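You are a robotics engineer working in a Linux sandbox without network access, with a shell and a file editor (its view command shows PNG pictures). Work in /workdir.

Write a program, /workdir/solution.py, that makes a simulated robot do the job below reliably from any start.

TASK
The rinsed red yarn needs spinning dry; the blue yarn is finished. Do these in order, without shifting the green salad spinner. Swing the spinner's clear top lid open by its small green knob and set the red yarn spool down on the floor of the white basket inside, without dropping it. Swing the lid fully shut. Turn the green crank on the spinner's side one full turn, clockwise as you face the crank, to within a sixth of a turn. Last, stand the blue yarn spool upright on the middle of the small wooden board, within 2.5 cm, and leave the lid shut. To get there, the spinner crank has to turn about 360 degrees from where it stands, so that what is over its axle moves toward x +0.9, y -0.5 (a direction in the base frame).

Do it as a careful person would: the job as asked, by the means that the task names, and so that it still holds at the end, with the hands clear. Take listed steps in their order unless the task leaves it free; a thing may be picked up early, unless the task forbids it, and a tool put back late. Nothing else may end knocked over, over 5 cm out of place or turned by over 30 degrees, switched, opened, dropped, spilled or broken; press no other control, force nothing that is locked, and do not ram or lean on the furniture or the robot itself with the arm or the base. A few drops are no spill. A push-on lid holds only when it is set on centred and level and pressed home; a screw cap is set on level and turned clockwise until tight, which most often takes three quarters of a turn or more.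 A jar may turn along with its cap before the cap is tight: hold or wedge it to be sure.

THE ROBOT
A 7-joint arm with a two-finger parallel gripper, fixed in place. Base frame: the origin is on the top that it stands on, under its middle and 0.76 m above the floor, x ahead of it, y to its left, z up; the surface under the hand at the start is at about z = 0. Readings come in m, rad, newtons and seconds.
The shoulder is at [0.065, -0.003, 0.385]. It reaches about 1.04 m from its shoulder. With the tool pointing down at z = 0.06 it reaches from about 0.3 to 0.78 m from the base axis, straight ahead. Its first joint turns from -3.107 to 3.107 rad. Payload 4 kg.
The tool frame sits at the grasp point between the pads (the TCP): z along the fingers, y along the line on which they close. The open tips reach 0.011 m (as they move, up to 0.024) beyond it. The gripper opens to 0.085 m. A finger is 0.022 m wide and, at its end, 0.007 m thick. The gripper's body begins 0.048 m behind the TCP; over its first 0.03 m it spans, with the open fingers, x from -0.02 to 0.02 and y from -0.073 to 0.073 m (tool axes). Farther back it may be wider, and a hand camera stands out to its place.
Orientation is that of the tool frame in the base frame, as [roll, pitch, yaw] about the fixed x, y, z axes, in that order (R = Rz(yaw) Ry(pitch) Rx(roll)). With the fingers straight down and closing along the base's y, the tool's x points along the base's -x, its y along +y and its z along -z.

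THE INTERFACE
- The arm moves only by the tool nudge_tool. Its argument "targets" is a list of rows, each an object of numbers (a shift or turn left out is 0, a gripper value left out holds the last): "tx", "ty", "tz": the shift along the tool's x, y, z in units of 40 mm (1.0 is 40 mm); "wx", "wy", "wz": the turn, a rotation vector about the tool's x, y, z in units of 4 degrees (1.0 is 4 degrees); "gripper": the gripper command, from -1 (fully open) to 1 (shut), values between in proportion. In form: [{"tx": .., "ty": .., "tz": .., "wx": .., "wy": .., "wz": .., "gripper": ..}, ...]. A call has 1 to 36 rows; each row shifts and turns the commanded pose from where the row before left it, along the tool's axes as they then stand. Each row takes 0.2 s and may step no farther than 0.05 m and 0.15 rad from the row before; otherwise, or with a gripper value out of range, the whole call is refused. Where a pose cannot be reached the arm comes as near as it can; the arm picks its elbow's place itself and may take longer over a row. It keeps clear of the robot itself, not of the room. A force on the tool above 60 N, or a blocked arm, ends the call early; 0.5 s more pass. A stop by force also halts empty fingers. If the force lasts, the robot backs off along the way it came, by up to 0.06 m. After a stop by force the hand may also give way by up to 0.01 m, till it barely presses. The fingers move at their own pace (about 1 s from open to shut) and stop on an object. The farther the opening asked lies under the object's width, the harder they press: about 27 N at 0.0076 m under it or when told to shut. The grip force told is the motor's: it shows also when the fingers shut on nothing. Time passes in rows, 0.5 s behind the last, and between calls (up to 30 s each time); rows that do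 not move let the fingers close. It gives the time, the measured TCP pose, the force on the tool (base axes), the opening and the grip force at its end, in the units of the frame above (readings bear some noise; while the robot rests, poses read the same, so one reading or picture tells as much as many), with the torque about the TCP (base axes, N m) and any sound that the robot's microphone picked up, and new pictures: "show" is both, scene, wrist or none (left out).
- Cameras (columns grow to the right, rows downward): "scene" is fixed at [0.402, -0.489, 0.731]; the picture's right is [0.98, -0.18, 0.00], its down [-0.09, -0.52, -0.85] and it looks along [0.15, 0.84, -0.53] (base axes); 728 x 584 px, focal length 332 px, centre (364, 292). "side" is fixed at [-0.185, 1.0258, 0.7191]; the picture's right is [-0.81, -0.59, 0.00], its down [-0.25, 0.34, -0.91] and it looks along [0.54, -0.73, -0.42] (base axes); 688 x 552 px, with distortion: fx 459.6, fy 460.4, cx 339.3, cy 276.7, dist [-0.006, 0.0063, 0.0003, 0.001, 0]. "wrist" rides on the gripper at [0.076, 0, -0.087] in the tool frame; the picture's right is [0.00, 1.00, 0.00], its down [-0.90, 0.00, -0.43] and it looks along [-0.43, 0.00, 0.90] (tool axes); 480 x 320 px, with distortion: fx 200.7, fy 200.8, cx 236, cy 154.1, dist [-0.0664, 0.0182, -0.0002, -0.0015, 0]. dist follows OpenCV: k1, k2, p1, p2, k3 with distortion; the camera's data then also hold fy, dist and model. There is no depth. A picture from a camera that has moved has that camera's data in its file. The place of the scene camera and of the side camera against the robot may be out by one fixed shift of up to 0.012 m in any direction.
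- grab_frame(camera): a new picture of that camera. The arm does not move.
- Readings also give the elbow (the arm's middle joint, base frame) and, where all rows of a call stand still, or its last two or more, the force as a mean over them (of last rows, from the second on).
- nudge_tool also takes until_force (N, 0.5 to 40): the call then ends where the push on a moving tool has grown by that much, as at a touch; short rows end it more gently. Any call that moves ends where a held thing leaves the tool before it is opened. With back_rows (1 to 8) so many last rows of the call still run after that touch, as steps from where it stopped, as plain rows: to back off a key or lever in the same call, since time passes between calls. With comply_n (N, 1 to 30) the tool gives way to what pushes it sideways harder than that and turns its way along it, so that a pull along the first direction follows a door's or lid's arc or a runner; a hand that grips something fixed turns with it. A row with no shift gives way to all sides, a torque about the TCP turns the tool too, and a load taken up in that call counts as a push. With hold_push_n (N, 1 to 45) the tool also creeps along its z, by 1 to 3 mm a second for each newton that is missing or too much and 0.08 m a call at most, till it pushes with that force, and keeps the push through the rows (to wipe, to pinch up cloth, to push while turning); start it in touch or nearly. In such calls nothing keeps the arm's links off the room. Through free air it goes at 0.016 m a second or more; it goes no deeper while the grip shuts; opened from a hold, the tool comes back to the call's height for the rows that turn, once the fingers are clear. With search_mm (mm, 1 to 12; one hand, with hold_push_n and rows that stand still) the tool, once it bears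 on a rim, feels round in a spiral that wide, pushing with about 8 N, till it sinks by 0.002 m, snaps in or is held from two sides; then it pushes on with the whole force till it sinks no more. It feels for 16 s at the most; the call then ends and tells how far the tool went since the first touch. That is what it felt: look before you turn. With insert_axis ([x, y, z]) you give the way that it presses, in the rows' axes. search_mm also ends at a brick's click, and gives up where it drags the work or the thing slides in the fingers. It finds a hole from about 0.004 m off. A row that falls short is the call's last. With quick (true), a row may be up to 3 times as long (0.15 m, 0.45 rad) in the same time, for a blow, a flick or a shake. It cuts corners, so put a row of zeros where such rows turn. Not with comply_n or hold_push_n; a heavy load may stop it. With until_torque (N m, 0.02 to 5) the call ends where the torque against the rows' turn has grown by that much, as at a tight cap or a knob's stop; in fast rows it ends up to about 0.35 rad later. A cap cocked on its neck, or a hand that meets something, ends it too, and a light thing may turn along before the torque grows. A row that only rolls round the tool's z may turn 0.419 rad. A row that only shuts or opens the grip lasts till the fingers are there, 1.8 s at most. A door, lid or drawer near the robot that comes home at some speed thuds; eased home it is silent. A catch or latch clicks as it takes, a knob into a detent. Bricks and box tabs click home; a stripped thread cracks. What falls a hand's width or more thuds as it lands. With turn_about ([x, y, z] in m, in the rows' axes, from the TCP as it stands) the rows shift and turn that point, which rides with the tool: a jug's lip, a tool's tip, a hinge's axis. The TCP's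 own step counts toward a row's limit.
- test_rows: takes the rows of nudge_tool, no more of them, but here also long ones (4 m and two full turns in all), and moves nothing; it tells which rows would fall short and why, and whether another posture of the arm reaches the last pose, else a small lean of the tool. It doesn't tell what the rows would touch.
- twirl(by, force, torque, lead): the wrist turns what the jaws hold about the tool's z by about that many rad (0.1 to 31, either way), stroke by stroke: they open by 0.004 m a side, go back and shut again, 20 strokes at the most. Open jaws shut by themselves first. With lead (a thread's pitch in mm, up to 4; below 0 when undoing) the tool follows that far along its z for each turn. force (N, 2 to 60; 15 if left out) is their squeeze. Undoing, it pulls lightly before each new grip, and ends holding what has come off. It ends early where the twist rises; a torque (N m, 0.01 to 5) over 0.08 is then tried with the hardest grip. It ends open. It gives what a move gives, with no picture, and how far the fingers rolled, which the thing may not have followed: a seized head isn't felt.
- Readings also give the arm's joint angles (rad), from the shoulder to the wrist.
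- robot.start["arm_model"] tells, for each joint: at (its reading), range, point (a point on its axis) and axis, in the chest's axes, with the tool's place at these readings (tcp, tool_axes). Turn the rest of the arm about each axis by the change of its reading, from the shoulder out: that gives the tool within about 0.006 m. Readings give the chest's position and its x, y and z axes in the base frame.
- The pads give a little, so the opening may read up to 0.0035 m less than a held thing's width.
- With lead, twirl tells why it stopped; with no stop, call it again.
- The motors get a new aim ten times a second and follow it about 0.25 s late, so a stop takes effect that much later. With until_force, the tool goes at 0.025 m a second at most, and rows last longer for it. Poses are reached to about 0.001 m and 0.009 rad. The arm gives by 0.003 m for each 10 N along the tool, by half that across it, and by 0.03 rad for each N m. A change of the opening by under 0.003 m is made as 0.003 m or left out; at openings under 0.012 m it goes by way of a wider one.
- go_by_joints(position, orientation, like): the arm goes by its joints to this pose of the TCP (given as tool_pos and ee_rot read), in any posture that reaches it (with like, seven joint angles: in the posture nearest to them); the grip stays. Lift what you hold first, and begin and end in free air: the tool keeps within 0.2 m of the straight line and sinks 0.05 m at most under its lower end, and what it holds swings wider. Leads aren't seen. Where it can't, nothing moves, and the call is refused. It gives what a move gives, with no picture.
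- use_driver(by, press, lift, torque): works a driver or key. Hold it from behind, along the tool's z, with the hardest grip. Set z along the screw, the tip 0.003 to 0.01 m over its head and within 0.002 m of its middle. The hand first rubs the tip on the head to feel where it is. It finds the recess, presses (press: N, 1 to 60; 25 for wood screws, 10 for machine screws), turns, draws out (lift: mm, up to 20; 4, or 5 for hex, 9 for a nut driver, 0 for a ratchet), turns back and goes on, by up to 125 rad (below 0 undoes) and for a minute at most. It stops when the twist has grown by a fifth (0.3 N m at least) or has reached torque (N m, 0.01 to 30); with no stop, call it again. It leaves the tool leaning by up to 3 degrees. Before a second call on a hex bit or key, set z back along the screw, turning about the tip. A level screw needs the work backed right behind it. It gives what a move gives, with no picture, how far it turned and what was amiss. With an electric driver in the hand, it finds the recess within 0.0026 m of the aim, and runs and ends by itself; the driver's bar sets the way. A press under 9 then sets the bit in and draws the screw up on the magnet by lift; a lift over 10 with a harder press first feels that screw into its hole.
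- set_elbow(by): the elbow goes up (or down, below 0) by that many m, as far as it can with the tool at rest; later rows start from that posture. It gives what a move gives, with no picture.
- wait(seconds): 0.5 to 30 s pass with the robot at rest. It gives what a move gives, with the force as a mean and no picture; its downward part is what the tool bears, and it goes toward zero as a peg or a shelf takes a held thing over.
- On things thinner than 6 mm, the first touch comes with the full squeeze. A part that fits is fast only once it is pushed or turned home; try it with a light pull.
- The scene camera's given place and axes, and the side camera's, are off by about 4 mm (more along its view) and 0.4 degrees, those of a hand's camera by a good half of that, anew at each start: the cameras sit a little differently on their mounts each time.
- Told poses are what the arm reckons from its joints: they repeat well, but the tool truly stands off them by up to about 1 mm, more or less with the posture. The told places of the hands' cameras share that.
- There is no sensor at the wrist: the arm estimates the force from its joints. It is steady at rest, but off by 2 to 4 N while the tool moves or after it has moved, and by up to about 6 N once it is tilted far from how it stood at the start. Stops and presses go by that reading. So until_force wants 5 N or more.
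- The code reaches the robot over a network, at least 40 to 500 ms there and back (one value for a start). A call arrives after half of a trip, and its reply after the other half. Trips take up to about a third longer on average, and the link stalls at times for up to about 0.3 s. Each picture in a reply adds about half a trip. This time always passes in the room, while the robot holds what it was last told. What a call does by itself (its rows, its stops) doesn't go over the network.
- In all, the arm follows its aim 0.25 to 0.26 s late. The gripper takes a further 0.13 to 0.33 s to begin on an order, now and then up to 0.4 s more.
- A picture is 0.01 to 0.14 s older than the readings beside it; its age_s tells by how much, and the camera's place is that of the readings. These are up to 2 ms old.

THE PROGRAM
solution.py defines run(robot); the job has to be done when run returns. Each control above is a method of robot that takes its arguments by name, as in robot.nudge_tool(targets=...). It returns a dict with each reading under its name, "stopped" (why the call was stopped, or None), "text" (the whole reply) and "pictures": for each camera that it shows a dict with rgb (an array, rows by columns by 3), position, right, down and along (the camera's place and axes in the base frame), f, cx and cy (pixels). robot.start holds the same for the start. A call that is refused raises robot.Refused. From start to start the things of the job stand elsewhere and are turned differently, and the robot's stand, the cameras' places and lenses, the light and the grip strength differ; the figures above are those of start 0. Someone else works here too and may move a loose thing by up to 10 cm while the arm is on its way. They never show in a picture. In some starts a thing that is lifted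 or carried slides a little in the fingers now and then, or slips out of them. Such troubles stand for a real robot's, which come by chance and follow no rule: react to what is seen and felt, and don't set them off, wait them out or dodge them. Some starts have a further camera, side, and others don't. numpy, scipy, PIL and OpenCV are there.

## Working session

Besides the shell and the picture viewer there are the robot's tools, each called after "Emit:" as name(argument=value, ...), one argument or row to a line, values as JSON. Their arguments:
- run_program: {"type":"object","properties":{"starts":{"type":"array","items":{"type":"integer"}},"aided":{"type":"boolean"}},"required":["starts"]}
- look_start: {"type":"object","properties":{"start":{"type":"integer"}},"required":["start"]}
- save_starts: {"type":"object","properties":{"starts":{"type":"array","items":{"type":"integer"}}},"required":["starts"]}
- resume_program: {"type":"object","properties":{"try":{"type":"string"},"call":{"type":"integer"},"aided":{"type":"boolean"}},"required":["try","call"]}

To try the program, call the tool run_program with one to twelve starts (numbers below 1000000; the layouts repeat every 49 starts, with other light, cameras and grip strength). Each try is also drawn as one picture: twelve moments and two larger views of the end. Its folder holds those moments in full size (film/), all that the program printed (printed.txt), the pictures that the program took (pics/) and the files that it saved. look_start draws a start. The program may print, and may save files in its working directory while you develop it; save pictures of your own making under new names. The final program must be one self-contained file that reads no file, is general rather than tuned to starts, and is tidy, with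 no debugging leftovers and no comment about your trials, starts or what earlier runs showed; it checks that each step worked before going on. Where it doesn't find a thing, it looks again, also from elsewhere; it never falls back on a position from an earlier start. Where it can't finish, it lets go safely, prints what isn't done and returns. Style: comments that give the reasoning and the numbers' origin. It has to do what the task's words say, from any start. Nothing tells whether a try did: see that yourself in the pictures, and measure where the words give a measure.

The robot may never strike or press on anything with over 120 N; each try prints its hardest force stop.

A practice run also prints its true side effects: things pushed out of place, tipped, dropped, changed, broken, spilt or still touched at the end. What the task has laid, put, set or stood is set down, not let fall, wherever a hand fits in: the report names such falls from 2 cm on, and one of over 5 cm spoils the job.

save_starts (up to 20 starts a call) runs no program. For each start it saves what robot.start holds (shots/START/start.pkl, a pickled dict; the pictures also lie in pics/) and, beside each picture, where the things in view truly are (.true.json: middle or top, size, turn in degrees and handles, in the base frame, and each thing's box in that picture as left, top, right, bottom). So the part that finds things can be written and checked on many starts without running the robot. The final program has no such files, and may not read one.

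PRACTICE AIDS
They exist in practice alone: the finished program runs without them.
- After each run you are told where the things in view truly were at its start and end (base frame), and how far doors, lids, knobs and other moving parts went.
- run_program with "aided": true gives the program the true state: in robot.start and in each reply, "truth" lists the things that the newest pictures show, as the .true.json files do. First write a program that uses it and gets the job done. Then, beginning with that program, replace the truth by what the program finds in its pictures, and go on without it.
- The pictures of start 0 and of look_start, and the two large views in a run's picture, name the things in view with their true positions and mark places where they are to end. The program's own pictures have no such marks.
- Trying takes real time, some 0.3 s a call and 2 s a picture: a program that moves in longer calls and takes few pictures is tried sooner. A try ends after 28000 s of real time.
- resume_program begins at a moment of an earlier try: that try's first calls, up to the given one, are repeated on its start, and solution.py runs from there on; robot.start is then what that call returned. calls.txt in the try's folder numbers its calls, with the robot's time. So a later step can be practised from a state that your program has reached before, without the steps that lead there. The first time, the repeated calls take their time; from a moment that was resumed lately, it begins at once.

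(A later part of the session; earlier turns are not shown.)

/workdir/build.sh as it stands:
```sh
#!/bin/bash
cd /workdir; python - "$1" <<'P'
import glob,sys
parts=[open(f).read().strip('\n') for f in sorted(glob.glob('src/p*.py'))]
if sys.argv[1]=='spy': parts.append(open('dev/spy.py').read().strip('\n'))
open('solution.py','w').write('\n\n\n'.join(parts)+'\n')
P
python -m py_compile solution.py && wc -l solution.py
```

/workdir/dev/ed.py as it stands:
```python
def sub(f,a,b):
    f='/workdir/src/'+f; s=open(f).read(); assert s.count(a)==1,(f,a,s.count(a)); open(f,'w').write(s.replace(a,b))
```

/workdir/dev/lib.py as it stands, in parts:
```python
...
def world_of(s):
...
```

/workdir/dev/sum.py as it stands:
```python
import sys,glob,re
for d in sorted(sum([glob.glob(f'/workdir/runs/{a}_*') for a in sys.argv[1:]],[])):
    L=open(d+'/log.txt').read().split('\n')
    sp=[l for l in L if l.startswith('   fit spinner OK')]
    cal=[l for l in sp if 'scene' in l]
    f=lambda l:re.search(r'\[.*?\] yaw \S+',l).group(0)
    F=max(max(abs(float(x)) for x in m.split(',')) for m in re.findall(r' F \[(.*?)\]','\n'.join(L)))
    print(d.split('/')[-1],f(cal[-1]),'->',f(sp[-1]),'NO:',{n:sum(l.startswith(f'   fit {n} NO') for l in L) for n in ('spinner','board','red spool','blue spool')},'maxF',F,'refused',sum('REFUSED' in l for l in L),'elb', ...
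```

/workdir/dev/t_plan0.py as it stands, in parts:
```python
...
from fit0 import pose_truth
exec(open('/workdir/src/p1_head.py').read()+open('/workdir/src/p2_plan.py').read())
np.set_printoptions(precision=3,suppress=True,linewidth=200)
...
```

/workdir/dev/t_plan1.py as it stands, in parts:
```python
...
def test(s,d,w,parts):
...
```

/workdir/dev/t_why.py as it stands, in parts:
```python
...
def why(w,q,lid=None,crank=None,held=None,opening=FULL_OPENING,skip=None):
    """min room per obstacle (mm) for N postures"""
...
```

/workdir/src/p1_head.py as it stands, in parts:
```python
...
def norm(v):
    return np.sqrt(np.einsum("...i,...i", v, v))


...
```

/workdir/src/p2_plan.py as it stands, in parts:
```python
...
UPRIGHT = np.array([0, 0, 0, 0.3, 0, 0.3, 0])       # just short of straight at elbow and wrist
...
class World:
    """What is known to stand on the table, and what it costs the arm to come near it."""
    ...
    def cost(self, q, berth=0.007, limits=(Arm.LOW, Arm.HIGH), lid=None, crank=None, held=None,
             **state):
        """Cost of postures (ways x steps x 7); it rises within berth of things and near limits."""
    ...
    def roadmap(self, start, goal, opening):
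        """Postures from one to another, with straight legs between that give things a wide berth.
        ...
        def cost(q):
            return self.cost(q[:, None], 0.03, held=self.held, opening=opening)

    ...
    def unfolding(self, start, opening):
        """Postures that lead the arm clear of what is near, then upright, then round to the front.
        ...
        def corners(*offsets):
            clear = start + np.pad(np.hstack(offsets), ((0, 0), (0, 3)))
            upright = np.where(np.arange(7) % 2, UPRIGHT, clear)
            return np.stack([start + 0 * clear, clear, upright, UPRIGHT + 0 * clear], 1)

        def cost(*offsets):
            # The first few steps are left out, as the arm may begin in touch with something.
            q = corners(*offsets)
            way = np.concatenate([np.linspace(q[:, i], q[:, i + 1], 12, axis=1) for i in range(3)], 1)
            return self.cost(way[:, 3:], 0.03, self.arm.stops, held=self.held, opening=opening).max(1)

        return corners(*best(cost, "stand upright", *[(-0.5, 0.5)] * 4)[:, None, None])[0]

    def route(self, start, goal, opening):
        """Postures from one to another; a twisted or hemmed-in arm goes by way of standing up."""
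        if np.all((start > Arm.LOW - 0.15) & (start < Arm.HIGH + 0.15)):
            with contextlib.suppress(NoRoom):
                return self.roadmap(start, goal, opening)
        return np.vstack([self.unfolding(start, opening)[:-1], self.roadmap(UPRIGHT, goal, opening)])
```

Emit:
run_program(
  starts=[38,44,45,46],
)

```text
start 38: the program ran to its end; ended at 408 s after 210 calls; force stops 0; side effects: none; picture: runs/030_start38/film.png
truly, at the start (base frame, m): spinner lid middle [0.61, 0.139, 0.246], turned to -0.0 degrees (shut 0.0, open 95.0); yarn spool middle [0.931, 0.087, 0.045], turned 134.0 degrees; spinner crank middle [0.685, -0.019, 0.045], turned to -0.0 degrees (shut 0.0, open 360.0); yarn spool middle [0.745, -0.206, 0.045], turned 149.0 degrees; breakfast board middle [0.882, -0.077, 0.006], turned 67.0 degrees
truly, at the end (base frame, m): spinner lid middle [0.609, 0.137, 0.246], turned to -0.0 degrees (shut 0.0, open 95.0); yarn spool middle [0.605, 0.149, 0.164], turned -138.0 degrees; spinner basket top [0.611, 0.138, 0.119], turned -54.0 degrees; spinner crank middle [0.683, -0.021, 0.045], turned to 361.9 degrees (shut 0.0, open 360.0); yarn spool middle [0.882, -0.079, 0.057], turned 107.0 degrees; breakfast board middle [0.882, -0.077, 0.006], turned 67.0 degrees; spinner basket middle [0.611, 0.138, 0.146], turned to 2171.3 degrees (shut 0.0, open 360.0); salad spinner middle [0.615, 0.137, 0.125], turned -65.0 degrees
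truly, parts that move: spinner lid turns from 0 (shut) to 95 (open) degrees: -0 at the start, -0 to 84.7 on the way, -0 at the end; spinner crank turns from 0 (shut) to 360 (open) degrees: -0 at the start, -0.3 to 361.9 on the way, 361.9 at the end; spinner basket turns from 0 (shut) to 360 (open) degrees: -0 at the start, -0 to -0 on the way, -0 at the end; spinner basket turns from 0 (shut) to 360 (open) degrees: -0 at the start, -1 to 2171.3 on the way, 2171.3 at the end; spinner basket turns from 0 (shut) to 360 (open) degrees: -0 at the start, -2 to 1801.1 on the way, 1801.1 at the end; spinner basket turns from 0 (shut) to 360 (open) degrees: 704 at the start, 699.5 to 2171.3 on the way, 2171.3 at the end
All done.

start 44: the program ran to its end; ended at 492 s after 235 calls; force stops 0; side effects: none; picture: runs/030_start44/film.png
truly, at the start (base frame, m): spinner lid middle [0.582, 0.29, 0.546], turned to -0.0 degrees (shut 0.0, open 95.0); yarn spool middle [0.695, 0.014, 0.345], turned 77.0 degrees; spinner basket top [0.583, 0.293, 0.419], turned -25.0 degrees; spinner crank middle [0.741, 0.219, 0.345], turned to -0.0 degrees (shut 0.0, open 360.0); yarn spool middle [0.562, -0.064, 0.345], turned 9.0 degrees; breakfast board middle [0.995, 0.003, 0.306], turned -14.0 degrees; spinner basket middle [0.583, 0.293, 0.446], turned to -0.0 degrees (shut 0.0, open 360.0)
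truly, at the end (base frame, m): spinner lid middle [0.581, 0.289, 0.546], turned to -0.0 degrees (shut 0.0, open 95.0); yarn spool middle [0.597, 0.301, 0.464], turned 65.0 degrees; spinner crank middle [0.74, 0.216, 0.345], turned to 360.7 degrees (shut 0.0, open 360.0); yarn spool middle [0.996, 0.003, 0.357], turned -59.0 degrees; breakfast board middle [0.995, 0.003, 0.306], turned -14.0 degrees; spinner basket middle [0.583, 0.292, 0.446], turned to 2164.5 degrees (shut 0.0, open 360.0)
truly, parts that move: spinner lid turns from 0 (shut) to 95 (open) degrees: -0 at the start, -0 to 84.6 on the way, -0 at the end; spinner crank turns from 0 (shut) to 360 (open) degrees: -0 at the start, -0 to 360.9 on the way, 360.7 at the end; spinner basket turns from 0 (shut) to 360 (open) degrees: -0 at the start, -0 to -0 on the way, -0 at the end; spinner basket turns from 0 (shut) to 360 (open) degrees: -0 at the start, -0 to 0.1 on the way, 0.1 at the end; spinner basket turns from 0 (shut) to 360 (open) degrees: 0.1 at the start, 0.1 to 2165.2 on the way, 2164.5 at the end; spinner basket turns from 0 (shut) to 360 (open) degrees: 0.1 at the start, 0.1 to 1054.3 on the way, 1054.3 at the end; spinner basket turns from 0 (shut) to 360 (open) degrees: 1287 at the start, 1287 to 1288.8 on the way, 1288.8 at the end; spinner basket turns from 0 (shut) to 360 (open) degrees: 1565.5 at the start, 1565.5 to 1822.6 on the way, 1822.6 at the end
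All done.

start 45: the program ran to its end; ended at 439 s after 198 calls; force stops 0; side effects: none; picture: runs/030_start45/film.png
truly, at the start (base frame, m): spinner lid middle [0.566, 0.364, 0.546], turned to -0.0 degrees (shut 0.0, open 95.0); yarn spool middle [0.868, 0.249, 0.345], turned -105.0 degrees; spinner crank middle [0.504, 0.201, 0.345], turned to -0.0 degrees (shut 0.0, open 360.0); yarn spool middle [0.53, 0.077, 0.345], turned 97.0 degrees; breakfast board middle [0.929, -0.055, 0.306], turned -29.0 degrees
truly, at the end (base frame, m): spinner lid middle [0.564, 0.366, 0.546], turned to -0.0 degrees (shut 0.0, open 95.0); yarn spool middle [0.576, 0.384, 0.464], turned -78.0 degrees; spinner crank middle [0.502, 0.204, 0.345], turned to 360.0 degrees (shut 0.0, open 360.0); yarn spool middle [0.927, -0.058, 0.357], turned 14.0 degrees; breakfast board middle [0.929, -0.055, 0.306], turned -29.0 degrees
truly, parts that move: spinner lid turns from 0 (shut) to 95 (open) degrees: -0 at the start, -0 to 92.1 on the way, -0 at the end; spinner crank turns from 0 (shut) to 360 (open) degrees: -0 at the start, -0.1 to 360 on the way, 360 at the end; spinner basket turns from 0 (shut) to 360 (open) degrees: -0 at the start, -0.5 to 2160 on the way, 2160 at the end; spinner basket turns from 0 (shut) to 360 (open) degrees: -0 at the start, -0 to 0.1 on the way, 0.1 at the end; spinner basket turns from 0 (shut) to 360 (open) degrees: 357.5 at the start, 357.5 to 357.5 on the way, 357.5 at the end; spinner basket turns from 0 (shut) to 360 (open) degrees: 708.1 at the start, 707 to 708.1 on the way, 707 at the end; spinner basket turns from 0 (shut) to 360 (open) degrees: 1065.5 at the start, 1062.8 to 1067.1 on the way, 1062.8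 at the end; spinner basket turns from 0 (shut) to 360 (open) degrees: 1432.9 at the start, 1432 to 1432.9 on the way, 1432 at the end
All done.

start 46: the program ran to its end; ended at 465 s after 224 calls; force stops 0; side effects: none; picture: runs/030_start46/film.png
truly, at the start (base frame, m): spinner lid middle [0.179, 0.765, 0.246], turned to -0.0 degrees (shut 0.0, open 95.0); yarn spool middle [0.451, 0.519, 0.045], turned 172.0 degrees; spinner crank middle [0.12, 0.601, 0.045], turned to -0.0 degrees (shut 0.0, open 360.0); yarn spool middle [0.088, 0.424, 0.045], turned -62.0 degrees; breakfast board middle [0.408, 0.386, 0.006], turned 76.0 degrees
truly, at the end (base frame, m): spinner lid middle [0.18, 0.764, 0.246], turned to -0.0 degrees (shut 0.0, open 95.0); yarn spool middle [0.18, 0.759, 0.164], turned 114.0 degrees; spinner crank middle [0.122, 0.599, 0.045], turned to 360.7 degrees (shut 0.0, open 360.0); yarn spool middle [0.408, 0.387, 0.057], turned -24.0 degrees; breakfast board middle [0.408, 0.386, 0.006], turned 76.0 degrees; spinner basket middle [0.183, 0.763, 0.146], turned to 2164.2 degrees (shut 0.0, open 360.0); salad spinner middle [0.184, 0.759, 0.125], turned -110.0 degrees
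truly, parts that move: spinner lid turns from 0 (shut) to 95 (open) degrees: -0 at the start, -0 to 93.1 on the way, -0 at the end; spinner crank turns from 0 (shut) to 360 (open) degrees: -0 at the start, -0.1 to 360.7 on the way, 360.7 at the end; spinner basket turns from 0 (shut) to 360 (open) degrees: -0 at the start, -0.4 to 2164.2 on the way, 2164.2 at the end; spinner basket turns from 0 (shut) to 360 (open) degrees: -0 at the start, -0 to -0 on the way, -0 at the end; spinner basket turns from 0 (shut) to 360 (open) degrees: -0 at the start, -0 to -0 on the way, -0 at the end; spinner basket turns from 0 (shut) to 360 (open) degrees: 711.5 at the start, 710.8 to 1443.5 on the way, 1443.5 at the end; spinner basket turns from 0 (shut) to 360 (open) degrees: 1808 at the start, 1808 to 2164.4 on the way, 2164.2 at the end
All done.
```

```bash
cd /workdir; python dev/sum.py 030; for s in 38 44; do echo == $s; grep -E "swing_lid|fit spinner" runs/030_start$s/log.txt | grep -v "travel" | cut -c1-220 | sed -n '6,32p'; done; echo; head -30 runs/030_start46/log.txt | cut -c1-220
```

```text
030_start38 [0.6114 0.1372 0.    ] yaw -65.3 -> [0.6102 0.1363 0.    ] yaw -65.3 NO: {'spinner': 0, 'board': 0, 'red spool': 0, 'blue spool': 0} maxF 4.0 refused 0 elb 0.009 lookouts 0 cpu 77.5
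030_start44 [0.5803 0.2926 0.2995] yaw -24.9 -> [0.5801 0.2911 0.2995] yaw -25.4 NO: {'spinner': 0, 'board': 0, 'red spool': 0, 'blue spool': 0} maxF 5.4 refused 0 elb 0.013 lookouts 0 cpu 92.0
030_start45 [0.5676 0.3649 0.2993] yaw -111.7 -> [0.5653 0.3673 0.2993] yaw -112.0 NO: {'spinner': 0, 'board': 0, 'red spool': 0, 'blue spool': 0} maxF 7.3 refused 2 elb 0.020 lookouts 0 cpu 79.1
030_start46 [ 0.1813  0.7635 -0.0009] yaw -110.7 -> [ 0.1818  0.7621 -0.0009] yaw -110.2 NO: {'spinner': 0, 'board': 0, 'red spool': 0, 'blue spool': 0} maxF 6.5 refused 0 elb 0.011 lookouts 0 cpu 76.8
== 38
31 swing_lid/swing nudge 1 t 64.9 [0.4457, 0.2189, 0.396] F [-2.2, 1.2, 1.0] op 0.0506 0.0 q [0.482, 0.415, -0.815, 1.941, 1.208, 1.428, 1.597] elb 0.000  
   fit spinner OK 3 [0.6115 0.1371 0.    ] yaw -65.3 tilt 0 d 0.2 lid -0.1 crank 0.4 bo 68/75 hi 32/35 ge 20/28 kn 65/65 ha 46/46 
38 swing_lid/swing nudge 6 t 89.8 [0.5288, 0.0996, 0.2895] F [-1.0, 1.2, 0.8] op 0.0506 0.0 q [0.291, 0.298, -0.047, 2.066, 0.574, 0.386, -0.911] elb 0.001  
39 swing_lid/swing nudge 1 t 91.6 [0.5282, 0.1009, 0.2893] F [-0.9, 4.0, 1.3] op 0.0256 21.0 q [0.297, 0.298, -0.044, 2.066, 0.576, 0.382, -0.92] elb 0.000  
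40 swing_lid/swing nudge 33 t 98.8 [0.7349, 0.2051, 0.4893] F [-2.8, 1.3, 3.2] op 0.0256 20.6 q [0.49, 0.88, -0.147, 0.394, 0.663, 1.634, -0.003] elb 0.005  
41 swing_lid/swing nudge 1 t 100.0 [0.736, 0.2034, 0.4869] F [-1.0, 0.6, 0.7] op 0.0506 0.1 q [0.483, 0.866, -0.148, 0.431, 0.66, 1.607, -0.019] elb 0.000  
42 swing_lid/swing nudge 3 t 101.1 [0.7184, 0.2177, 0.5199] F [-1.5, -0.1, -0.2] op 0.0506 0.0 q [0.534, 0.897, -0.131, 0.25, 0.668, 1.745, 0.047] elb 0.003  
   fit spinner OK 3 [0.6113 0.1355 0.    ] yaw -65.2 tilt 0 d 1.6 lid 84.8 crank -0.6 bo 68/74 hi 56/79 ge 20/28 kn 60/61 ha 46/46 
   fit spinner OK 3 [0.6118 0.1358 0.    ] yaw -65.0 tilt 0 d 0.5 lid 85.0 crank 0.5 bo 82/88 hi 11/42 ge 21/28 kn 11/12 ha 53/66 
   fit spinner OK 3 [0.6116 0.1359 0.    ] yaw -65.0 tilt 0 d 0.2 lid 85.0 crank 0.1 bo 68/78 hi 11/25 ge 21/28 kn 15/15 ha 46/46 
   fit spinner OK 3 [0.6114 0.1357 0.    ] yaw -65.2 tilt 0 d 0.2 lid 85.0 crank -0.5 bo 68/74 hi 58/93 ge 21/28 kn 4/6 ha 46/46 
   fit spinner OK 3 [0.6108 0.1352 0.    ] yaw -65.3 tilt 0 d 0.8 lid 85.2 crank -1.6 bo 70/75 hi 65/112 ge 20/28 kn 12/12 ha 46/46 
78 swing_lid/swing nudge 1 t 165.4 [0.6239, 0.1011, 0.2779] F [0.2, 2.1, -0.9] op 0.0506 0.0 q [-0.117, 0.892, -0.044, 1.044, -0.492, 1.471, 2.107] elb 0.000  
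   fit spinner OK 3 [0.6112 0.1355 0.    ] yaw -65.2 tilt 0 d 0.5 lid 84.6 crank -1.0 bo 69/75 hi 55/79 ge 20/28 kn 61/61 ha 46/46 
86 swing_lid/swing nudge 6 t 189.3 [0.7372, 0.2053, 0.4855] F [-1.4, 0.7, 0.3] op 0.0506 0.1 q [0.41, 0.869, -0.471, 0.476, 0.922, 1.616, -0.08] elb 0.005  
87 swing_lid/swing nudge 1 t 191.1 [0.7376, 0.2043, 0.4863] F [-1.0, -2.2, 2.5] op 0.0256 20.6 q [0.41, 0.869, -0.469, 0.475, 0.923, 1.616, -0.079] elb 0.000  
88 swing_lid/swing nudge 33 t 198.3 [0.5245, 0.1007, 0.2866] F [1.9, -0.3, 3.0] op 0.0256 21.2 q [0.187, 0.319, -0.3, 2.3, 1.871, 0.461, -2.278] elb 0.003  
89 swing_lid/swing nudge 1 t 200.1 [0.5245, 0.1008, 0.2866] F [-1.7, 1.3, -0.3] op 0.0506 0.0 q [0.187, 0.321, -0.3, 2.3, 1.871, 0.463, -2.279] elb 0.000  
90 swing_lid/swing nudge 3 t 201.2 [0.4972, 0.1039, 0.316] F [-0.4, 1.4, 0.1] op 0.0506 0.0 q [0.211, 0.19, -0.298, 2.321, 1.618, 0.419, -2.049] elb 0.002  
   fit spinner OK 3 [0.6105 0.1364 0.    ] yaw -65.4 tilt 0 d 1.1 lid -0.1 crank 0.2 bo 68/75 hi 57/59 ge 21/28 kn 64/66 ha 46/46 
   fit spinner OK 3 [0.61   0.1375 0.    ] yaw -65.4 tilt 0 d 1.2 lid -0.1 crank -1.6 bo 52/55 hi 21/41 ge 3/4 kn 32/32 ha 77/78 
   fit spinner OK 3 [0.6096 0.135  0.    ] yaw -65.3 tilt 0 d 2.5 lid 0.3 crank 60.8 bo 61/84 hi 36/42 ge 11/28 kn 16/16 ha 26/28 
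   fit spinner OK 3 [0.6098 0.1351 0.    ] yaw -65.6 tilt 0 d 0.2 lid 0.3 crank 117.9 bo 76/89 hi 37/48 ge 13/15 kn 16/16 ha 24/24 
   fit spinner OK 3 [0.6106 0.1349 0.    ] yaw -65.4 tilt 0 d 0.8 lid 0.2 crank 177.3 bo 65/81 hi 36/41 ge 0/2 kn 23/24 ha 61/66 
   fit spinner OK 3 [0.6106 0.1352 0.    ] yaw -65.0 tilt 0 d 0.3 lid 0.0 crank 240.0 bo 42/59 hi 34/39 ge 0/0 kn 32/32 ha 66/67 
   fit spinner OK 3 [0.6107 0.1356 0.    ] yaw -65.3 tilt 0 d 0.4 lid -0.0 crank 299.3 bo 55/65 hi 17/32 ge 5/9 kn 32/32 ha 70/71 
   fit spinner OK 3 [0.6102 0.1366 0.    ] yaw -65.5 tilt 0 d 1.1 lid -0.1 crank 346.9 bo 63/81 hi 27/28 ge 13/19 kn 32/32 ha 90/90 
== 44
38 swing_lid/swing nudge 1 t 87.8 [0.4226, 0.3814, 0.6418] F [1.1, -0.5, -0.3] op 0.0504 0.0 q [1.461, 0.628, 0.349, 0.78, 0.932, 1.874, -0.398] elb 0.000  
   fit spinner OK 3 [0.5801 0.2932 0.2995] yaw -25.3 tilt 0 d 0.7 lid -0.1 crank -0.8 bo 72/78 hi 55/64 ge 15/26 kn 64/67 ha 37/37 
45 swing_lid/swing nudge 6 t 110.4 [0.5321, 0.2168, 0.5837] F [0.6, 1.0, 1.2] op 0.0504 0.1 q [0.489, 0.262, -0.606, 1.508, 1.182, 1.45, -1.676] elb 0.001  
46 swing_lid/swing nudge 1 t 112.6 [0.5324, 0.2173, 0.5837] F [-0.3, 0.5, 1.8] op 0.026 35.0 q [0.489, 0.262, -0.606, 1.51, 1.183, 1.445, -1.677] elb 0.000  
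47 swing_lid/swing nudge 33 t 119.9 [0.6257, 0.4311, 0.7712] F [-3.1, -0.1, 3.1] op 0.026 35.7 q [1.077, 0.949, -0.323, 0.145, 1.822, 1.541, 0.386] elb 0.004  
48 swing_lid/swing nudge 1 t 121.3 [0.6272, 0.4316, 0.77] F [0.6, 0.9, 2.0] op 0.0504 0.1 q [1.073, 0.949, -0.323, 0.148, 1.822, 1.539, 0.372] elb 0.000  
49 swing_lid/swing nudge 3 t 122.6 [0.5906, 0.4468, 0.7704] F [1.6, 0.8, 1.3] op 0.0504 0.0 q [1.131, 0.927, -0.298, 0.199, 1.824, 1.6, 0.344] elb 0.003  
   fit spinner OK 3 [0.5825 0.292  0.2995] yaw -25.2 tilt 0 d 2.7 lid 84.6 crank -1.0 bo 73/76 hi 59/74 ge 16/26 kn 46/56 ha 37/37 
   fit spinner OK 3 [0.5828 0.2925 0.2995] yaw -25.3 tilt 0 d 0.6 lid 84.4 crank -0.9 bo 107/110 hi 40/75 ge 18/32 kn 11/13 ha 56/56 
   fit spinner OK 3 [0.5826 0.2921 0.2995] yaw -25.2 tilt 0 d 0.4 lid 84.6 crank -0.7 bo 83/89 hi 20/34 ge 1/9 kn 22/25 ha 31/34 
   fit spinner OK 3 [0.5823 0.2913 0.2995] yaw -25.2 tilt 0 d 0.8 lid 84.7 crank -1.5 bo 75/77 hi 78/96 ge 17/26 kn 11/12 ha 37/37 
   fit spinner OK 3 [0.5824 0.2925 0.2995] yaw -25.2 tilt 0 d 1.2 lid 84.5 crank -0.6 bo 73/76 hi 50/88 ge 17/26 kn 19/22 ha 37/37 
82 swing_lid/swing nudge 1 t 196.0 [0.5608, 0.2732, 0.5834] F [0.8, 0.5, -1.6] op 0.05 0.1 q [0.382, 0.319, -0.115, 1.007, -0.033, 1.365, 0.106] elb 0.000  
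   fit spinner OK 3 [0.5822 0.292  0.2995] yaw -25.3 tilt 0 d 0.5 lid 84.5 crank -1.5 bo 73/75 hi 54/70 ge 15/26 kn 51/57 ha 37/37 
92 swing_lid/swing nudge 6 t 224.7 [0.6297, 0.4322, 0.7715] F [1.6, 0.8, 0.3] op 0.05 0.0 q [1.059, 0.946, -0.393, 0.182, 1.904, 1.539, 0.358] elb 0.005  
93 swing_lid/swing nudge 1 t 226.8 [0.6292, 0.4319, 0.7712] F [0.7, -0.2, 1.1] op 0.026 35.1 q [1.058, 0.939, -0.393, 0.199, 1.902, 1.543, 0.347] elb 0.000  
94 swing_lid/swing nudge 33 t 234.1 [0.5341, 0.2157, 0.5856] F [3.1, 2.6, -1.4] op 0.026 35.4 q [0.445, 0.283, -0.677, 1.499, 1.216, 1.485, -1.698] elb 0.005  
95 swing_lid/swing nudge 1 t 235.6 [0.533, 0.2163, 0.5858] F [1.0, -0.5, -1.2] op 0.05 0.1 q [0.45, 0.286, -0.677, 1.494, 1.216, 1.494, -1.691] elb 0.000  
96 swing_lid/swing nudge 3 t 236.8 [0.5019, 0.2299, 0.6068] F [1.2, 1.0, -0.5] op 0.05 0.1 q [0.49, 0.272, -0.733, 1.45, 1.208, 1.6, -1.682] elb 0.003  
   fit spinner OK 3 [0.581  0.2919 0.2995] yaw -25.6 tilt 0 d 1.2 lid -0.1 crank -0.8 bo 74/77 hi 50/61 ge 15/26 kn 64/67 ha 37/37 
   fit spinner OK 3 [0.5805 0.2919 0.2995] yaw -25.4 tilt 0 d 0.5 lid -0.1 crank -0.8 bo 60/63 hi 36/39 ge 1/7 kn 11/13 ha 85/85 
   fit spinner OK 3 [0.5813 0.2917 0.2995] yaw -25.0 tilt 0 d 0.8 lid -0.1 crank 35.7 bo 54/57 hi 31/60 ge 3/27 kn 26/29 ha 73/74 
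   fit spinner OK 3 [0.5811 0.2916 0.2995] yaw -25.3 tilt 0 d 0.2 lid -0.1 crank 78.5 bo 27/31 hi 30/33 ge 16/31 kn 26/29 ha 45/46 
   fit spinner OK 3 [0.5812 0.2917 0.2995] yaw -25.5 tilt 0 d 0.1 lid -0.1 crank 126.5 bo 41/56 hi 30/32 ge 9/21 kn 26/29 ha 55/55 
   fit spinner OK 3 [0.5811 0.2913 0.2995] yaw -25.7 tilt 0 d 0.4 lid -0.0 crank 176.4 bo 52/65 hi 29/44 ge 13/29 kn 26/29 ha 84/85 
   fit spinner OK 3 [0.5807 0.292  0.2995] yaw -25.3 tilt 0 d 0.8 lid -0.2 crank 214.4 bo 21/30 hi 29/41 ge 8/16 kn 26/29 ha 82/84 
   fit spinner OK 3 [0.5799 0.2921 0.2995] yaw -25.2 tilt 0 d 0.8 lid -0.2 crank 260.7 bo 21/30 hi 31/35 ge 15/32 kn 26/29 ha 86/86 

0  start 0 t 0.0 [-0.104, 0.3615, 0.5817] F [0.0, 0.0, 0.0] op 0.0851 0.1 q [2.717, 0.344, 1.201, 1.049, 2.798, -1.941, -1.667] elb 0.000  
   fit spinner OK 3 [0.179  0.755  0.0023] yaw -110.6 tilt 0 d 4.8 lid 0.0 crank 0.9 bo 79/79 hi 47/47 ge 22/37 kn 37/40 ha 47/47 {'scene': array([ 0.3,  6.8,  8. ,  0.1,  0.1, -0.2]), 'wrist': array([-0.7,  0.8, -0.7, -
   fit board OK 3 [0.4048 0.3775 0.0023] yaw -14.2 tilt 0 d 2.8  bo 150/163 
   fit red spool OK 3 [0.4478 0.5092 0.0473] yaw 125.3 tilt 0 d 5.8  to 49/57 fo 12/12 ya 56/56 
   fit blue spool OK 3 [0.0875 0.4165 0.0473] yaw -63.9 tilt 0 d 3.9  to 43/52 fo 3/4 ya 34/46 
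4 survey/viewpoints/travel go_by 0 t 33.4 [-0.4604, 0.2423, 0.449] F [0.5, 1.2, 2.0] op 0.0851 0.1 q [3.014, 0.85, 0.813, 0.541, 2.775, -1.951, -1.66] elb 0.003  
5 survey/viewpoints/travel go_by 0 t 36.6 [-0.5787, 0.3169, 0.6547] F [0.7, 2.4, 2.3] op 0.0851 0.1 q [3.012, 0.642, 0.815, 0.471, 2.765, -1.396, -1.662] elb 0.004  
6 survey/viewpoints/travel go_by 0 t 39.0 [-0.5584, 0.3217, 0.9799] F [1.3, -1.1, 3.4] op 0.0851 0.0 q [3.03, 0.426, 0.848, 0.429, 2.738, -0.824, -1.653] elb 0.004  
7 survey/viewpoints/travel go_by 0 t 41.5 [-0.3405, 0.2411, 1.2823] F [1.2, -1.9, 1.9] op 0.0851 0.1 q [3.039, 0.211, 0.84, 0.367, 2.758, -0.265, -1.651] elb 0.002  
8 survey/viewpoints/travel go_by 0 t 43.9 [0.0164, 0.1004, 1.4133] F [-0.1, -3.0, -2.0] op 0.0851 0.2 q [2.827, -0.003, 0.578, 0.309, 2.81, 0.304, -1.662] elb 0.004  
9 survey/viewpoints/travel go_by 0 t 46.1 [0.0849, 0.1404, 1.4068] F [-1.5, -2.5, -2.0] op 0.0851 0.1 q [2.625, -0.005, 0.754, 0.305, 2.34, 0.298, -1.386] elb 0.001  
10 survey/viewpoints/travel go_by 0 t 48.8 [0.1587, 0.1533, 1.3959] F [0.7, -3.8, -3.2] op 0.0851 0.1 q [2.466, -0.017, 0.913, 0.311, 1.916, 0.307, -1.096] elb 0.002  
11 survey/viewpoints/travel go_by 0 t 52.2 [0.2274, 0.1404, 1.3835] F [-0.2, -2.0, -2.1] op 0.0851 0.0 q [1.958, -0.016, 0.791, 0.318, 1.492, 0.304, -0.869] elb 0.002  
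12 survey/viewpoints/travel go_by 0 t 55.5 [0.2824, 0.1062, 1.3719] F [0.6, -4.4, -1.6] op 0.0851 0.1 q [1.508, -0.016, 0.707, 0.318, 1.028, 0.304, -0.597] elb 0.002  
13 survey/viewpoints/travel go_by 0 t 58.9 [0.3169, 0.0579, 1.3639] F [0.5, -2.2, -4.3] op 0.0851 0.0 q [0.946, -0.014, 0.531, 0.316, 0.541, 0.3, -0.312] elb 0.001  
14 survey/viewpoints/travel go_by 0 t 62.1 [0.3279, 0.0021, 1.3612] F [1.2, -3.6, -4.1] op 0.0851 0.2 q [0.295, -0.009, 0.262, 0.314, 0.07, 0.293, -0.037] elb 0.001  
15 survey/viewpoints/travel go_by 0 t 64.2 [0.6688, 0.3236, 1.0084] F [0.3, -0.4, -3.1] op 0.0851 0.0 q [0.398, 0.37, -0.01, 0.461, -0.29, 0.7, -0.26] elb 0.003  
16 survey/viewpoints/travel go_by 0 t 67.2 [0.5395, 0.5873, 0.6804] F [0.9, 1.9, -0.2] op 0.0851 0.0 q [0.757, 0.513, 0.026, 0.768, -0.457, 0.927, -1.054] elb 0.004  
17 survey/viewpoints/travel go_by 0 t 70.3 [0.2344, 0.6576, 0.4192] F [0.6, 1.7, 3.2] op 0.0851 0.1 q [1.147, 0.656, 0.138, 1.072, -0.684, 1.162, -1.836] elb 0.005  
   fit spinner OK 6 [0.1832 0.7626 0.0017] yaw -110.8 tilt 0 d 8.7 lid 0.0 crank 0.2 bo 140/140 hi 145/145 ge 52/80 kn 78/84 ha 79/79 {'scene': array([ 1. ,  9.5, 15.2,  0.3,  0.2, -0.2]), 'wrist': array([ 0.7,  0.3, -2.
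21 survey/viewpoints/travel go_by 0 t 75.4 [0.2871, 0.5877, 0.36] F [0.3, 1.4, 1.3] op 0.0851 0.0 q [1.096, 0.67, 0.031, 1.089, -0.284, 1.213, -1.511] elb 0.002  
22 survey/viewpoints/travel go_by 0 t 77.4 [0.3586, 0.5211, 0.3358] F [0.0, 0.3, 1.1] op 0.0851 0.0 q [1.054, 0.688, -0.058, 1.098, 0.11, 1.272, -1.182] elb 0.002  
23 survey/viewpoints/travel go_by 0 t 79.6 [0.2872, 0.5143, 0.3066] F [-0.1, 0.2, 0.1] op 0.0851 0.1 q [1.164, 0.709, -0.342, 1.257, 0.593, 1.307, -1.0] elb 0.004  
24 survey/viewpoints/travel go_by 0 t 81.8 [0.2103, 0.5597, 0.3237] F [0.2, 1.8, -1.4] op 0.0851 0.0 q [1.262, 0.719, -0.635, 1.428, 1.075, 1.325, -0.824] elb 0.006  
25 survey/viewpoints/travel go_by 0 t 84.2 [0.0693, 0.6284, 0.3838] F [0.6, 2.6, -1.0] op 0.0851 0.0 q [1.358, 0.723, -0.925, 1.602, 1.566, 1.335, -0.653] elb 0.011  
   fit spinner OK 9 [ 0.1816  0.764  -0.0015] yaw -110.6 tilt 0 d 3.8 lid 0.0 crank 0.4 bo 213/213 hi 208/208 ge 89/135 kn 129/138 ha 143/143 {'scene': array([ 0.6, 14.3, 17.4,  0.4,  0.2, -0.2]), 'wrist': array([ 1. , -
29 survey/viewpoints/travel go_by 0 t 91.2 [0.1978, 0.5405, 0.2896] F [1.5, 0.5, -0.8] op 0.0851 0.1 q [1.227, 0.791, -0.677, 1.356, 0.96, 1.395, -0.415] elb 0.006  
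30 survey/viewpoints/travel go_by 0 t 93.7 [0.2221, 0.5025, 0.2566] F [-1.1, 0.5, 2.1] op 0.0851 0.1 q [1.072, 0.876, -0.478, 1.107, 0.377, 1.485, -0.199] elb 0.002  
31 survey/viewpoints/travel go_by 0 t 96.1 [0.2543, 0.5509, 0.2868] F [-0.4, 2.1, 3.3] op 0.0851 0.1 q [0.922, 0.955, -0.274, 0.862, -0.199, 1.562, 0.019] elb 0.000  
32 survey/viewpoints/travel go_by 0 t 98.7 [0.3412, 0.6127, 0.3735] F [-0.2, 1.6, 1.9] op 0.0851 0.1 q [0.777, 1.037, -0.066, 0.604, -0.777, 1.644, 0.239] elb 0.002  
```

View /workdir/runs/030_start44/film.png

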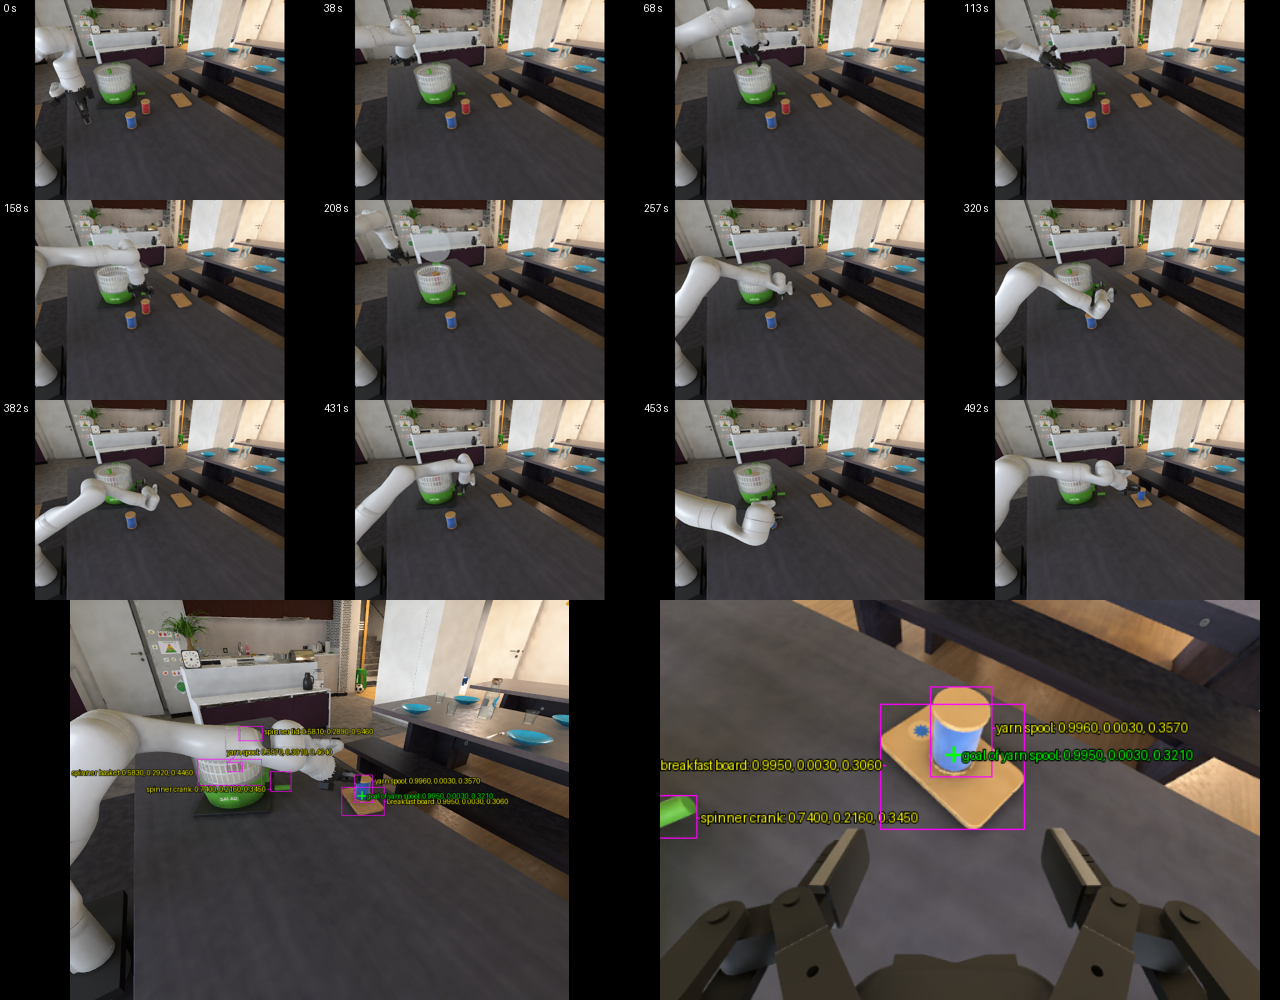

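```bash
cd /workdir/dev; export OMP_NUM_THREADS=1 OPENBLAS_NUM_THREADS=1; timeout 570 python t_find.py scene,wrist,side $(seq 0 47) > /tmp/a.txt 2>&1 & timeout 570 python t_find.py scene,wrist $(seq 0 47) > /tmp/b.txt 2>&1; wait; wc -l /tmp/a.txt /tmp/b.txt; grep -E "FALSE|lost|MISSED|Error" /tmp/a.txt; echo ---; grep -E "FALSE|lost|MISSED|Error" /tmp/b.txt; grep REFUSED -B2 -A2 ../runs/030_start45/log.txt | cut -c1-330
```

```text
  47 /tmp/a.txt
  48 /tmp/b.txt
  95 total
34 8s spi  8mm  0°  | (lost) boa 246mm 25° bo 10/150 | red  8mm  0°  | blu  8mm  0° 
---
0 10s spi 11mm -0°  | boa  9mm  0°  | red 10mm  0°  | (lost) blu 417mm 90° to 0/1 fo 9/21 ya 1/41
6 9s spi 10mm  0°  | (lost) boa 10mm  9° bo 37/82 | red 10mm  0°  | blu  7mm  0° 
11 9s spi  4mm  0°  | boa  7mm  1°  | (MISSED) red  5mm  0° to 18/18 fo 0/0 ya 7/9 | blu  9mm  0° 
18 9s spi 10mm -0°  | boa 22mm  2°  | (MISSED) red 16mm  0° to 7/7 fo 0/0 ya 7/7 | blu 15mm  0° 
20 8s spi  3mm -0°  | boa  5mm  0°  | red  2mm  0°  | (lost) blu 577mm 90° to 1/24 fo 1/8 ya 1/45
26 8s spi  5mm  0°  | (lost) boa 19mm 17° bo 41/108 | red  6mm  0°  | blu  3mm  0° 
29 9s spi  0mm  0°  | boa  6mm  0°  | red  5mm  0°  | (lost) blu 421mm 90° to 2/16 fo 1/10 ya 2/45
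31 9s spi  4mm  0°  | boa  5mm  0°  | red  5mm  0°  | (lost) blu 307mm  0° to 32/32 fo 1/1 ya 0/34
34 9s spi  8mm  0°  | (lost) boa 254mm  5° bo 29/90 | red  7mm  0°  | blu  8mm  0° 
39 9s spi  5mm  0°  | boa  7mm  0°  | red  7mm  0°  | (MISSED) blu  7mm  0° to 52/52 fo 0/0 ya 1/22
40 8s spi  7mm  0°  | (lost) boa 22mm -27° bo 21/75 | (lost) red 210mm 90° to 14/46 fo 6/13 ya 0/46 | blu  7mm  0° 
55 load_red/fetch/pick nudge 1 t 133.1 [0.8668, 0.2492, 0.3759] F [-3.1, -0.3, 0.6] op 0.0588 25.4 q [0.122, 0.981, -0.086, 0.654, -0.45, 0.915, 0.803] elb 0.000  
56 load_red/fetch/pick nudge 7 t 135.8 [0.8662, 0.2496, 0.4571] F [-1.9, -0.3, -0.2] op 0.0588 25.2 q [0.147, 1.028, -0.035, 0.283, -0.405, 1.216, 0.639] elb 0.004  
REFUSED go_by_joints it found no way there; nothing moved
57 load_red/deliver/put/approach/travel nudge 26 t 147.9 [0.6679, -0.0607, 0.6887] F [0.7, 0.7, -0.4] op 0.0588 25.7 q [0.148, 0.562, 0.274, 0.314, 0.18, 1.758, 1.719] elb 0.002  
REFUSED go_by_joints it found no way there; nothing moved
58 load_red/deliver/put/approach/travel nudge 27 t 154.0 [0.508, 0.3092, 0.6981] F [0.4, -0.2, 0.3] op 0.0588 25.4 q [0.436, 0.445, 0.017, 0.417, -0.33, 1.862, 0.284] elb 0.002  
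59 load_red/deliver/put/approach/travel go_by 0 t 155.7 [0.5757, 0.3838, 0.6487] F [-2.2, -1.1, 1.4] op 0.0588 25.1 q [0.45, 0.557, -0.038, 0.485, -0.342, 1.59, 0.565] elb 0.002  
```

```bash
cd /workdir/dev; awk 'length>100{print FILENAME": "FNR}' ../src/*.py; cat > /tmp/e.py <<'E'
from ed import sub
sub('p2_plan.py','''        def cost(*offsets):
            # The first few steps are left out, as the arm may begin in touch with something.
            q = corners(*offsets)
            way = np.concatenate([np.linspace(q[:, i], q[:, i + 1], 12, axis=1) for i in range(3)], 1)
            return self.cost(way[:, 3:], 0.03, self.arm.stops, held=self.held, opening=opening).max(1)
''','''        def cost(*offsets):
            # The first few steps are left out, as the arm may begin in touch with something.
            q = corners(*offsets)
            way = np.hstack([np.linspace(q[:, i], q[:, i + 1], 12, axis=1) for i in range(3)])
            steps = self.cost(way[:, 3:], 0.03, self.arm.stops, held=self.held, opening=opening)
            return steps.max(1) + norm(np.hstack(offsets))
''')
sub('p2_plan.py','''        return np.vstack([self.unfolding(start, opening)[:-1], self.roadmap(UPRIGHT, goal, opening)])''',
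'''        rising = self.unfolding(start, opening)
        return np.vstack([rising[:-1], self.roadmap(rising[-1], goal, opening)])''')
E
PYTHONPATH=. python /tmp/e.py; awk 'length>100{print FILENAME": "FNR}' ../src/*.py; cat t_46.py; cat > t_6.py <<'E'
from t_plan1 import *
from t_why import why
import lib
_rm=World.roadmap
def rm(self,a,b,o):
    t0=time.time()
    try: r=_rm(self,a,b,o); print('   roadmap ok %.0fs'%(time.time()-t0),len(r)); return r
    except NoRoom: print('   roadmap FAILED %.0fs'%(time.time()-t0)); raise
World.roadmap=rm
for s in map(int,sys.argv[1:]):
    d,w=world_of(s); q=np.array(d['joint angles']); o=why(w,q[None]); print(s,q,d['tool_pos'],sorted((round(1000*v[0]),k) for k,v in o.items())[:4])
    for seed in range(3):
        lib.RANDOM=np.random.default_rng(seed); d,w=world_of(s); test(s,d,w,'l')
E
export OMP_NUM_THREADS=1 OPENBLAS_NUM_THREADS=1; timeout 500 python t_6.py 6 26 > /tmp/a.txt 2>&1 & timeout 500 python t_46.py > /tmp/b.txt 2>&1; wait; cat /tmp/a.txt /tmp/b.txt
```

```text
../src/p2_plan.py: 311
../src/p2_plan.py: 312
../src/p2_plan.py: 321
from t_why import *
d,w=world_of(46); q0=np.array(d['joint angles']); T=tool_of(d); mount=np.linalg.inv(T)@cam_of(d['pictures']['wrist'])
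for i in range(10):
    P,q=Planner(w,q0).look(mount,origin(w.spinner)+LID_TOP*Z,.3,50*DEG,[]); t=time.time()
    try:
        r=w.route(q0,q,.085); way=np.vstack([np.linspace(a,b,30) for a,b in zip(r,r[1:])]); o=why(w,way); m=np.min([v for k,v in o.items() if k[0]!='q'],0)
        print(len(r),'%.1fs'%(time.time()-t),'z max %.2f'%origin(w.arm.pose(way))[:,2].max(),(1000*m[::5]).round()); 
        if i<3: print(r)
    except NoRoom: print('none')
6 [-1.833 -0.539 -1.19   1.574 -0.508  1.758 -2.545] [0.3683, 0.0477, 0.4894] [(24, 'q6'), (27, 'mast/link'), (30, 'table/link'), (38, 'q7')]
   roadmap FAILED 12s
   roadmap ok 0s 3
   roadmap ok 0s 3
   roadmap ok 1s 4
   roadmap ok 1s 3
6 33s L2.6/5 L3.9/2 L6.2/3 L7.7/2
   roadmap ok 23s 4
   roadmap ok 0s 3
   roadmap ok 1s 4
   roadmap ok 1s 3
6 26s L2.6/3 L4.2/2 L6.0/3 L8.3/2
   roadmap ok 3s 4
   roadmap ok 1s 3
   roadmap ok 1s 3
   roadmap ok 1s 3
6 6s L2.6/3 L4.0/2 L6.4/2 L7.8/2
26 [ 2.147 -0.342  1.349  1.288  0.356  1.911  2.454] [0.3666, 0.0847, 0.5809] [(9, 'q6'), (45, 'q1'), (47, 'q7'), (86, 'q2')]
   roadmap ok 1s 4
   roadmap ok 0s 3
   roadmap ok 0s 2
   roadmap ok 0s 4
26 2s L0.8/3 L1.1/2 L3.7/1 L6.3/3
   roadmap ok 7s 4
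   roadmap ok 0s 3
   roadmap ok 0s 2
   roadmap ok 0s 4
26 8s L0.8/3 L1.2/2 L3.9/1 L6.1/3
   roadmap ok 7s 4
   roadmap ok 0s 3
   roadmap ok 0s 3
   roadmap ok 0s 4
26 8s L0.8/3 L1.3/2 L3.9/2 L5.8/3
6 16.4s z max 1.41 [-13.   1.  17.  29.  43.  58.  62.  57.  42.  15.  14.  18.  32.  23.  24.  25.  25.  25.  25.  36.  51.  70.  90.  90.  90.  89.  89.  89.  91.  92.]
[[ 2.717  0.344  1.201  1.049  2.798 -1.941 -1.667]
 [ 3.01   0.728  0.78   0.549  2.798 -1.941 -1.667]
 [ 3.01   0.     0.78   0.3    2.798  0.3   -1.667]
 [ 0.     0.     0.     0.3    0.     0.3    0.   ]
 [ 0.369  0.41   0.234  0.517 -0.352  0.413 -0.62 ]
 [ 1.169  0.662  0.148  1.052 -0.663  1.154 -1.878]]
6 16.0s z max 1.41 [-13.   1.  16.  28.  43.  57.  62.  57.  41.  14.  14.  18.  32.  23.  24.  25.  25.  25.  25.  42.  67.  93.  93.  93.  92.  90.  89.  89.  89.  91.]
[[ 2.717  0.344  1.201  1.049  2.798 -1.941 -1.667]
 [ 3.008  0.728  0.778  0.549  2.798 -1.941 -1.667]
 [ 3.008  0.     0.778  0.3    2.798  0.3   -1.667]
 [ 0.     0.     0.     0.3    0.     0.3    0.   ]
 [ 0.115  0.493  0.353  0.602 -0.301  0.648 -0.221]
 [ 1.106  0.639  0.057  1.13  -0.656  1.084 -1.337]]
6 15.8s z max 1.41 [-13.   1.  17.  29.  43.  58.  62.  57.  42.  15.  14.  18.  32.  23.  24.  25.  25.  25.  25.  34.  45.  58.  72.  88.  89.  89.  89.  90.  91.  92.]
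[[ 2.717  0.344  1.201  1.049  2.798 -1.941 -1.667]
 [ 3.012  0.727  0.781  0.549  2.798 -1.941 -1.667]
 [ 3.012  0.     0.781  0.3    2.798  0.3   -1.667]
 [ 0.     0.     0.     0.3    0.     0.3    0.   ]
 [ 0.5    0.388  0.056  0.747 -0.323  0.666 -0.998]
 [ 1.116  0.645  0.022  1.092 -0.577  1.081 -1.918]]
6 16.6s z max 1.41 [-13.   1.  16.  28.  42.  57.  62.  56.  41.  14.  13.  18.  32.  23.  24.  25.  25.  25.  25.  34.  47.  62.  79.  90.  90.  89.  89.  89.  90.  92.]
6 17.4s z max 1.41 [-13.   1.  17.  29.  43.  58.  62.  57.  42.  14.  14.  18.  32.  23.  24.  25.  25.  25.  25.  31.  38.  46.  55.  65.  73.  84.  89.  89.  91.  93.]
6 16.0s z max 1.41 [-13.   1.  17.  29.  43.  58.  62.  57.  41.  14.  14.  18.  32.  23.  24.  25.  25.  25.  25.  31.  39.  49.  60.  71.  81.  89.  89.  89.  89.  91.]
6 15.1s z max 1.41 [-13.   1.  16.  28.  42.  57.  62.  57.  41.  14.  13.  18.  32.  23.  24.  25.  25.  25.  25.  39.  61.  86.  91.  91.  90.  89.  89.  89.  90.  92.]
6 15.1s z max 1.41 [-13.   1.  17.  29.  43.  58.  62.  57.  42.  15.  14.  18.  32.  23.  24.  25.  25.  25.  25.  34.  46.  60.  75.  89.  89.  89.  89.  90.  91.  93.]
6 14.8s z max 1.41 [-13.   1.  17.  29.  43.  58.  62.  57.  42.  15.  14.  18.  32.  23.  24.  25.  25.  25.  25.  34.  47.  63.  81.  95.  95.  92.  90.  89.  89.  90.]
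6 15.0s z max 1.41 [-13.   1.  17.  29.  43.  58.  62.  57.  42.  15.  14.  18.  32.  23.  24.  25.  25.  25.  25.  36.  50.  68.  87.  89.  89.  89.  89.  90.  91.  93.]
```

```bash
cd /workdir; mkdir -p old/v8; cp src/*.py old/v8/; ./build.sh spy; python -c "
print([l+49*(200+l) for l in (6,9,23,26,31,32,34,38,40,44,45,46)])
rest=[l for l in range(48) if l not in (6,9,23,26,31,32,34,38,40,44,45,46)]
for i in range(3): print([l+49*(200+l) for l in rest[i::3]])"
```

```text
1528 solution.py
[10100, 10250, 10950, 11100, 11350, 11400, 11500, 11700, 11800, 12000, 12050, 12100]
[9800, 9950, 10150, 10350, 10500, 10650, 10800, 11000, 11200, 11450, 11650, 11900]
[9850, 10000, 10200, 10400, 10550, 10700, 10850, 11050, 11250, 11550, 11750, 11950]
[9900, 10050, 10300, 10450, 10600, 10750, 10900, 11150, 11300, 11600, 11850, 12150]
```

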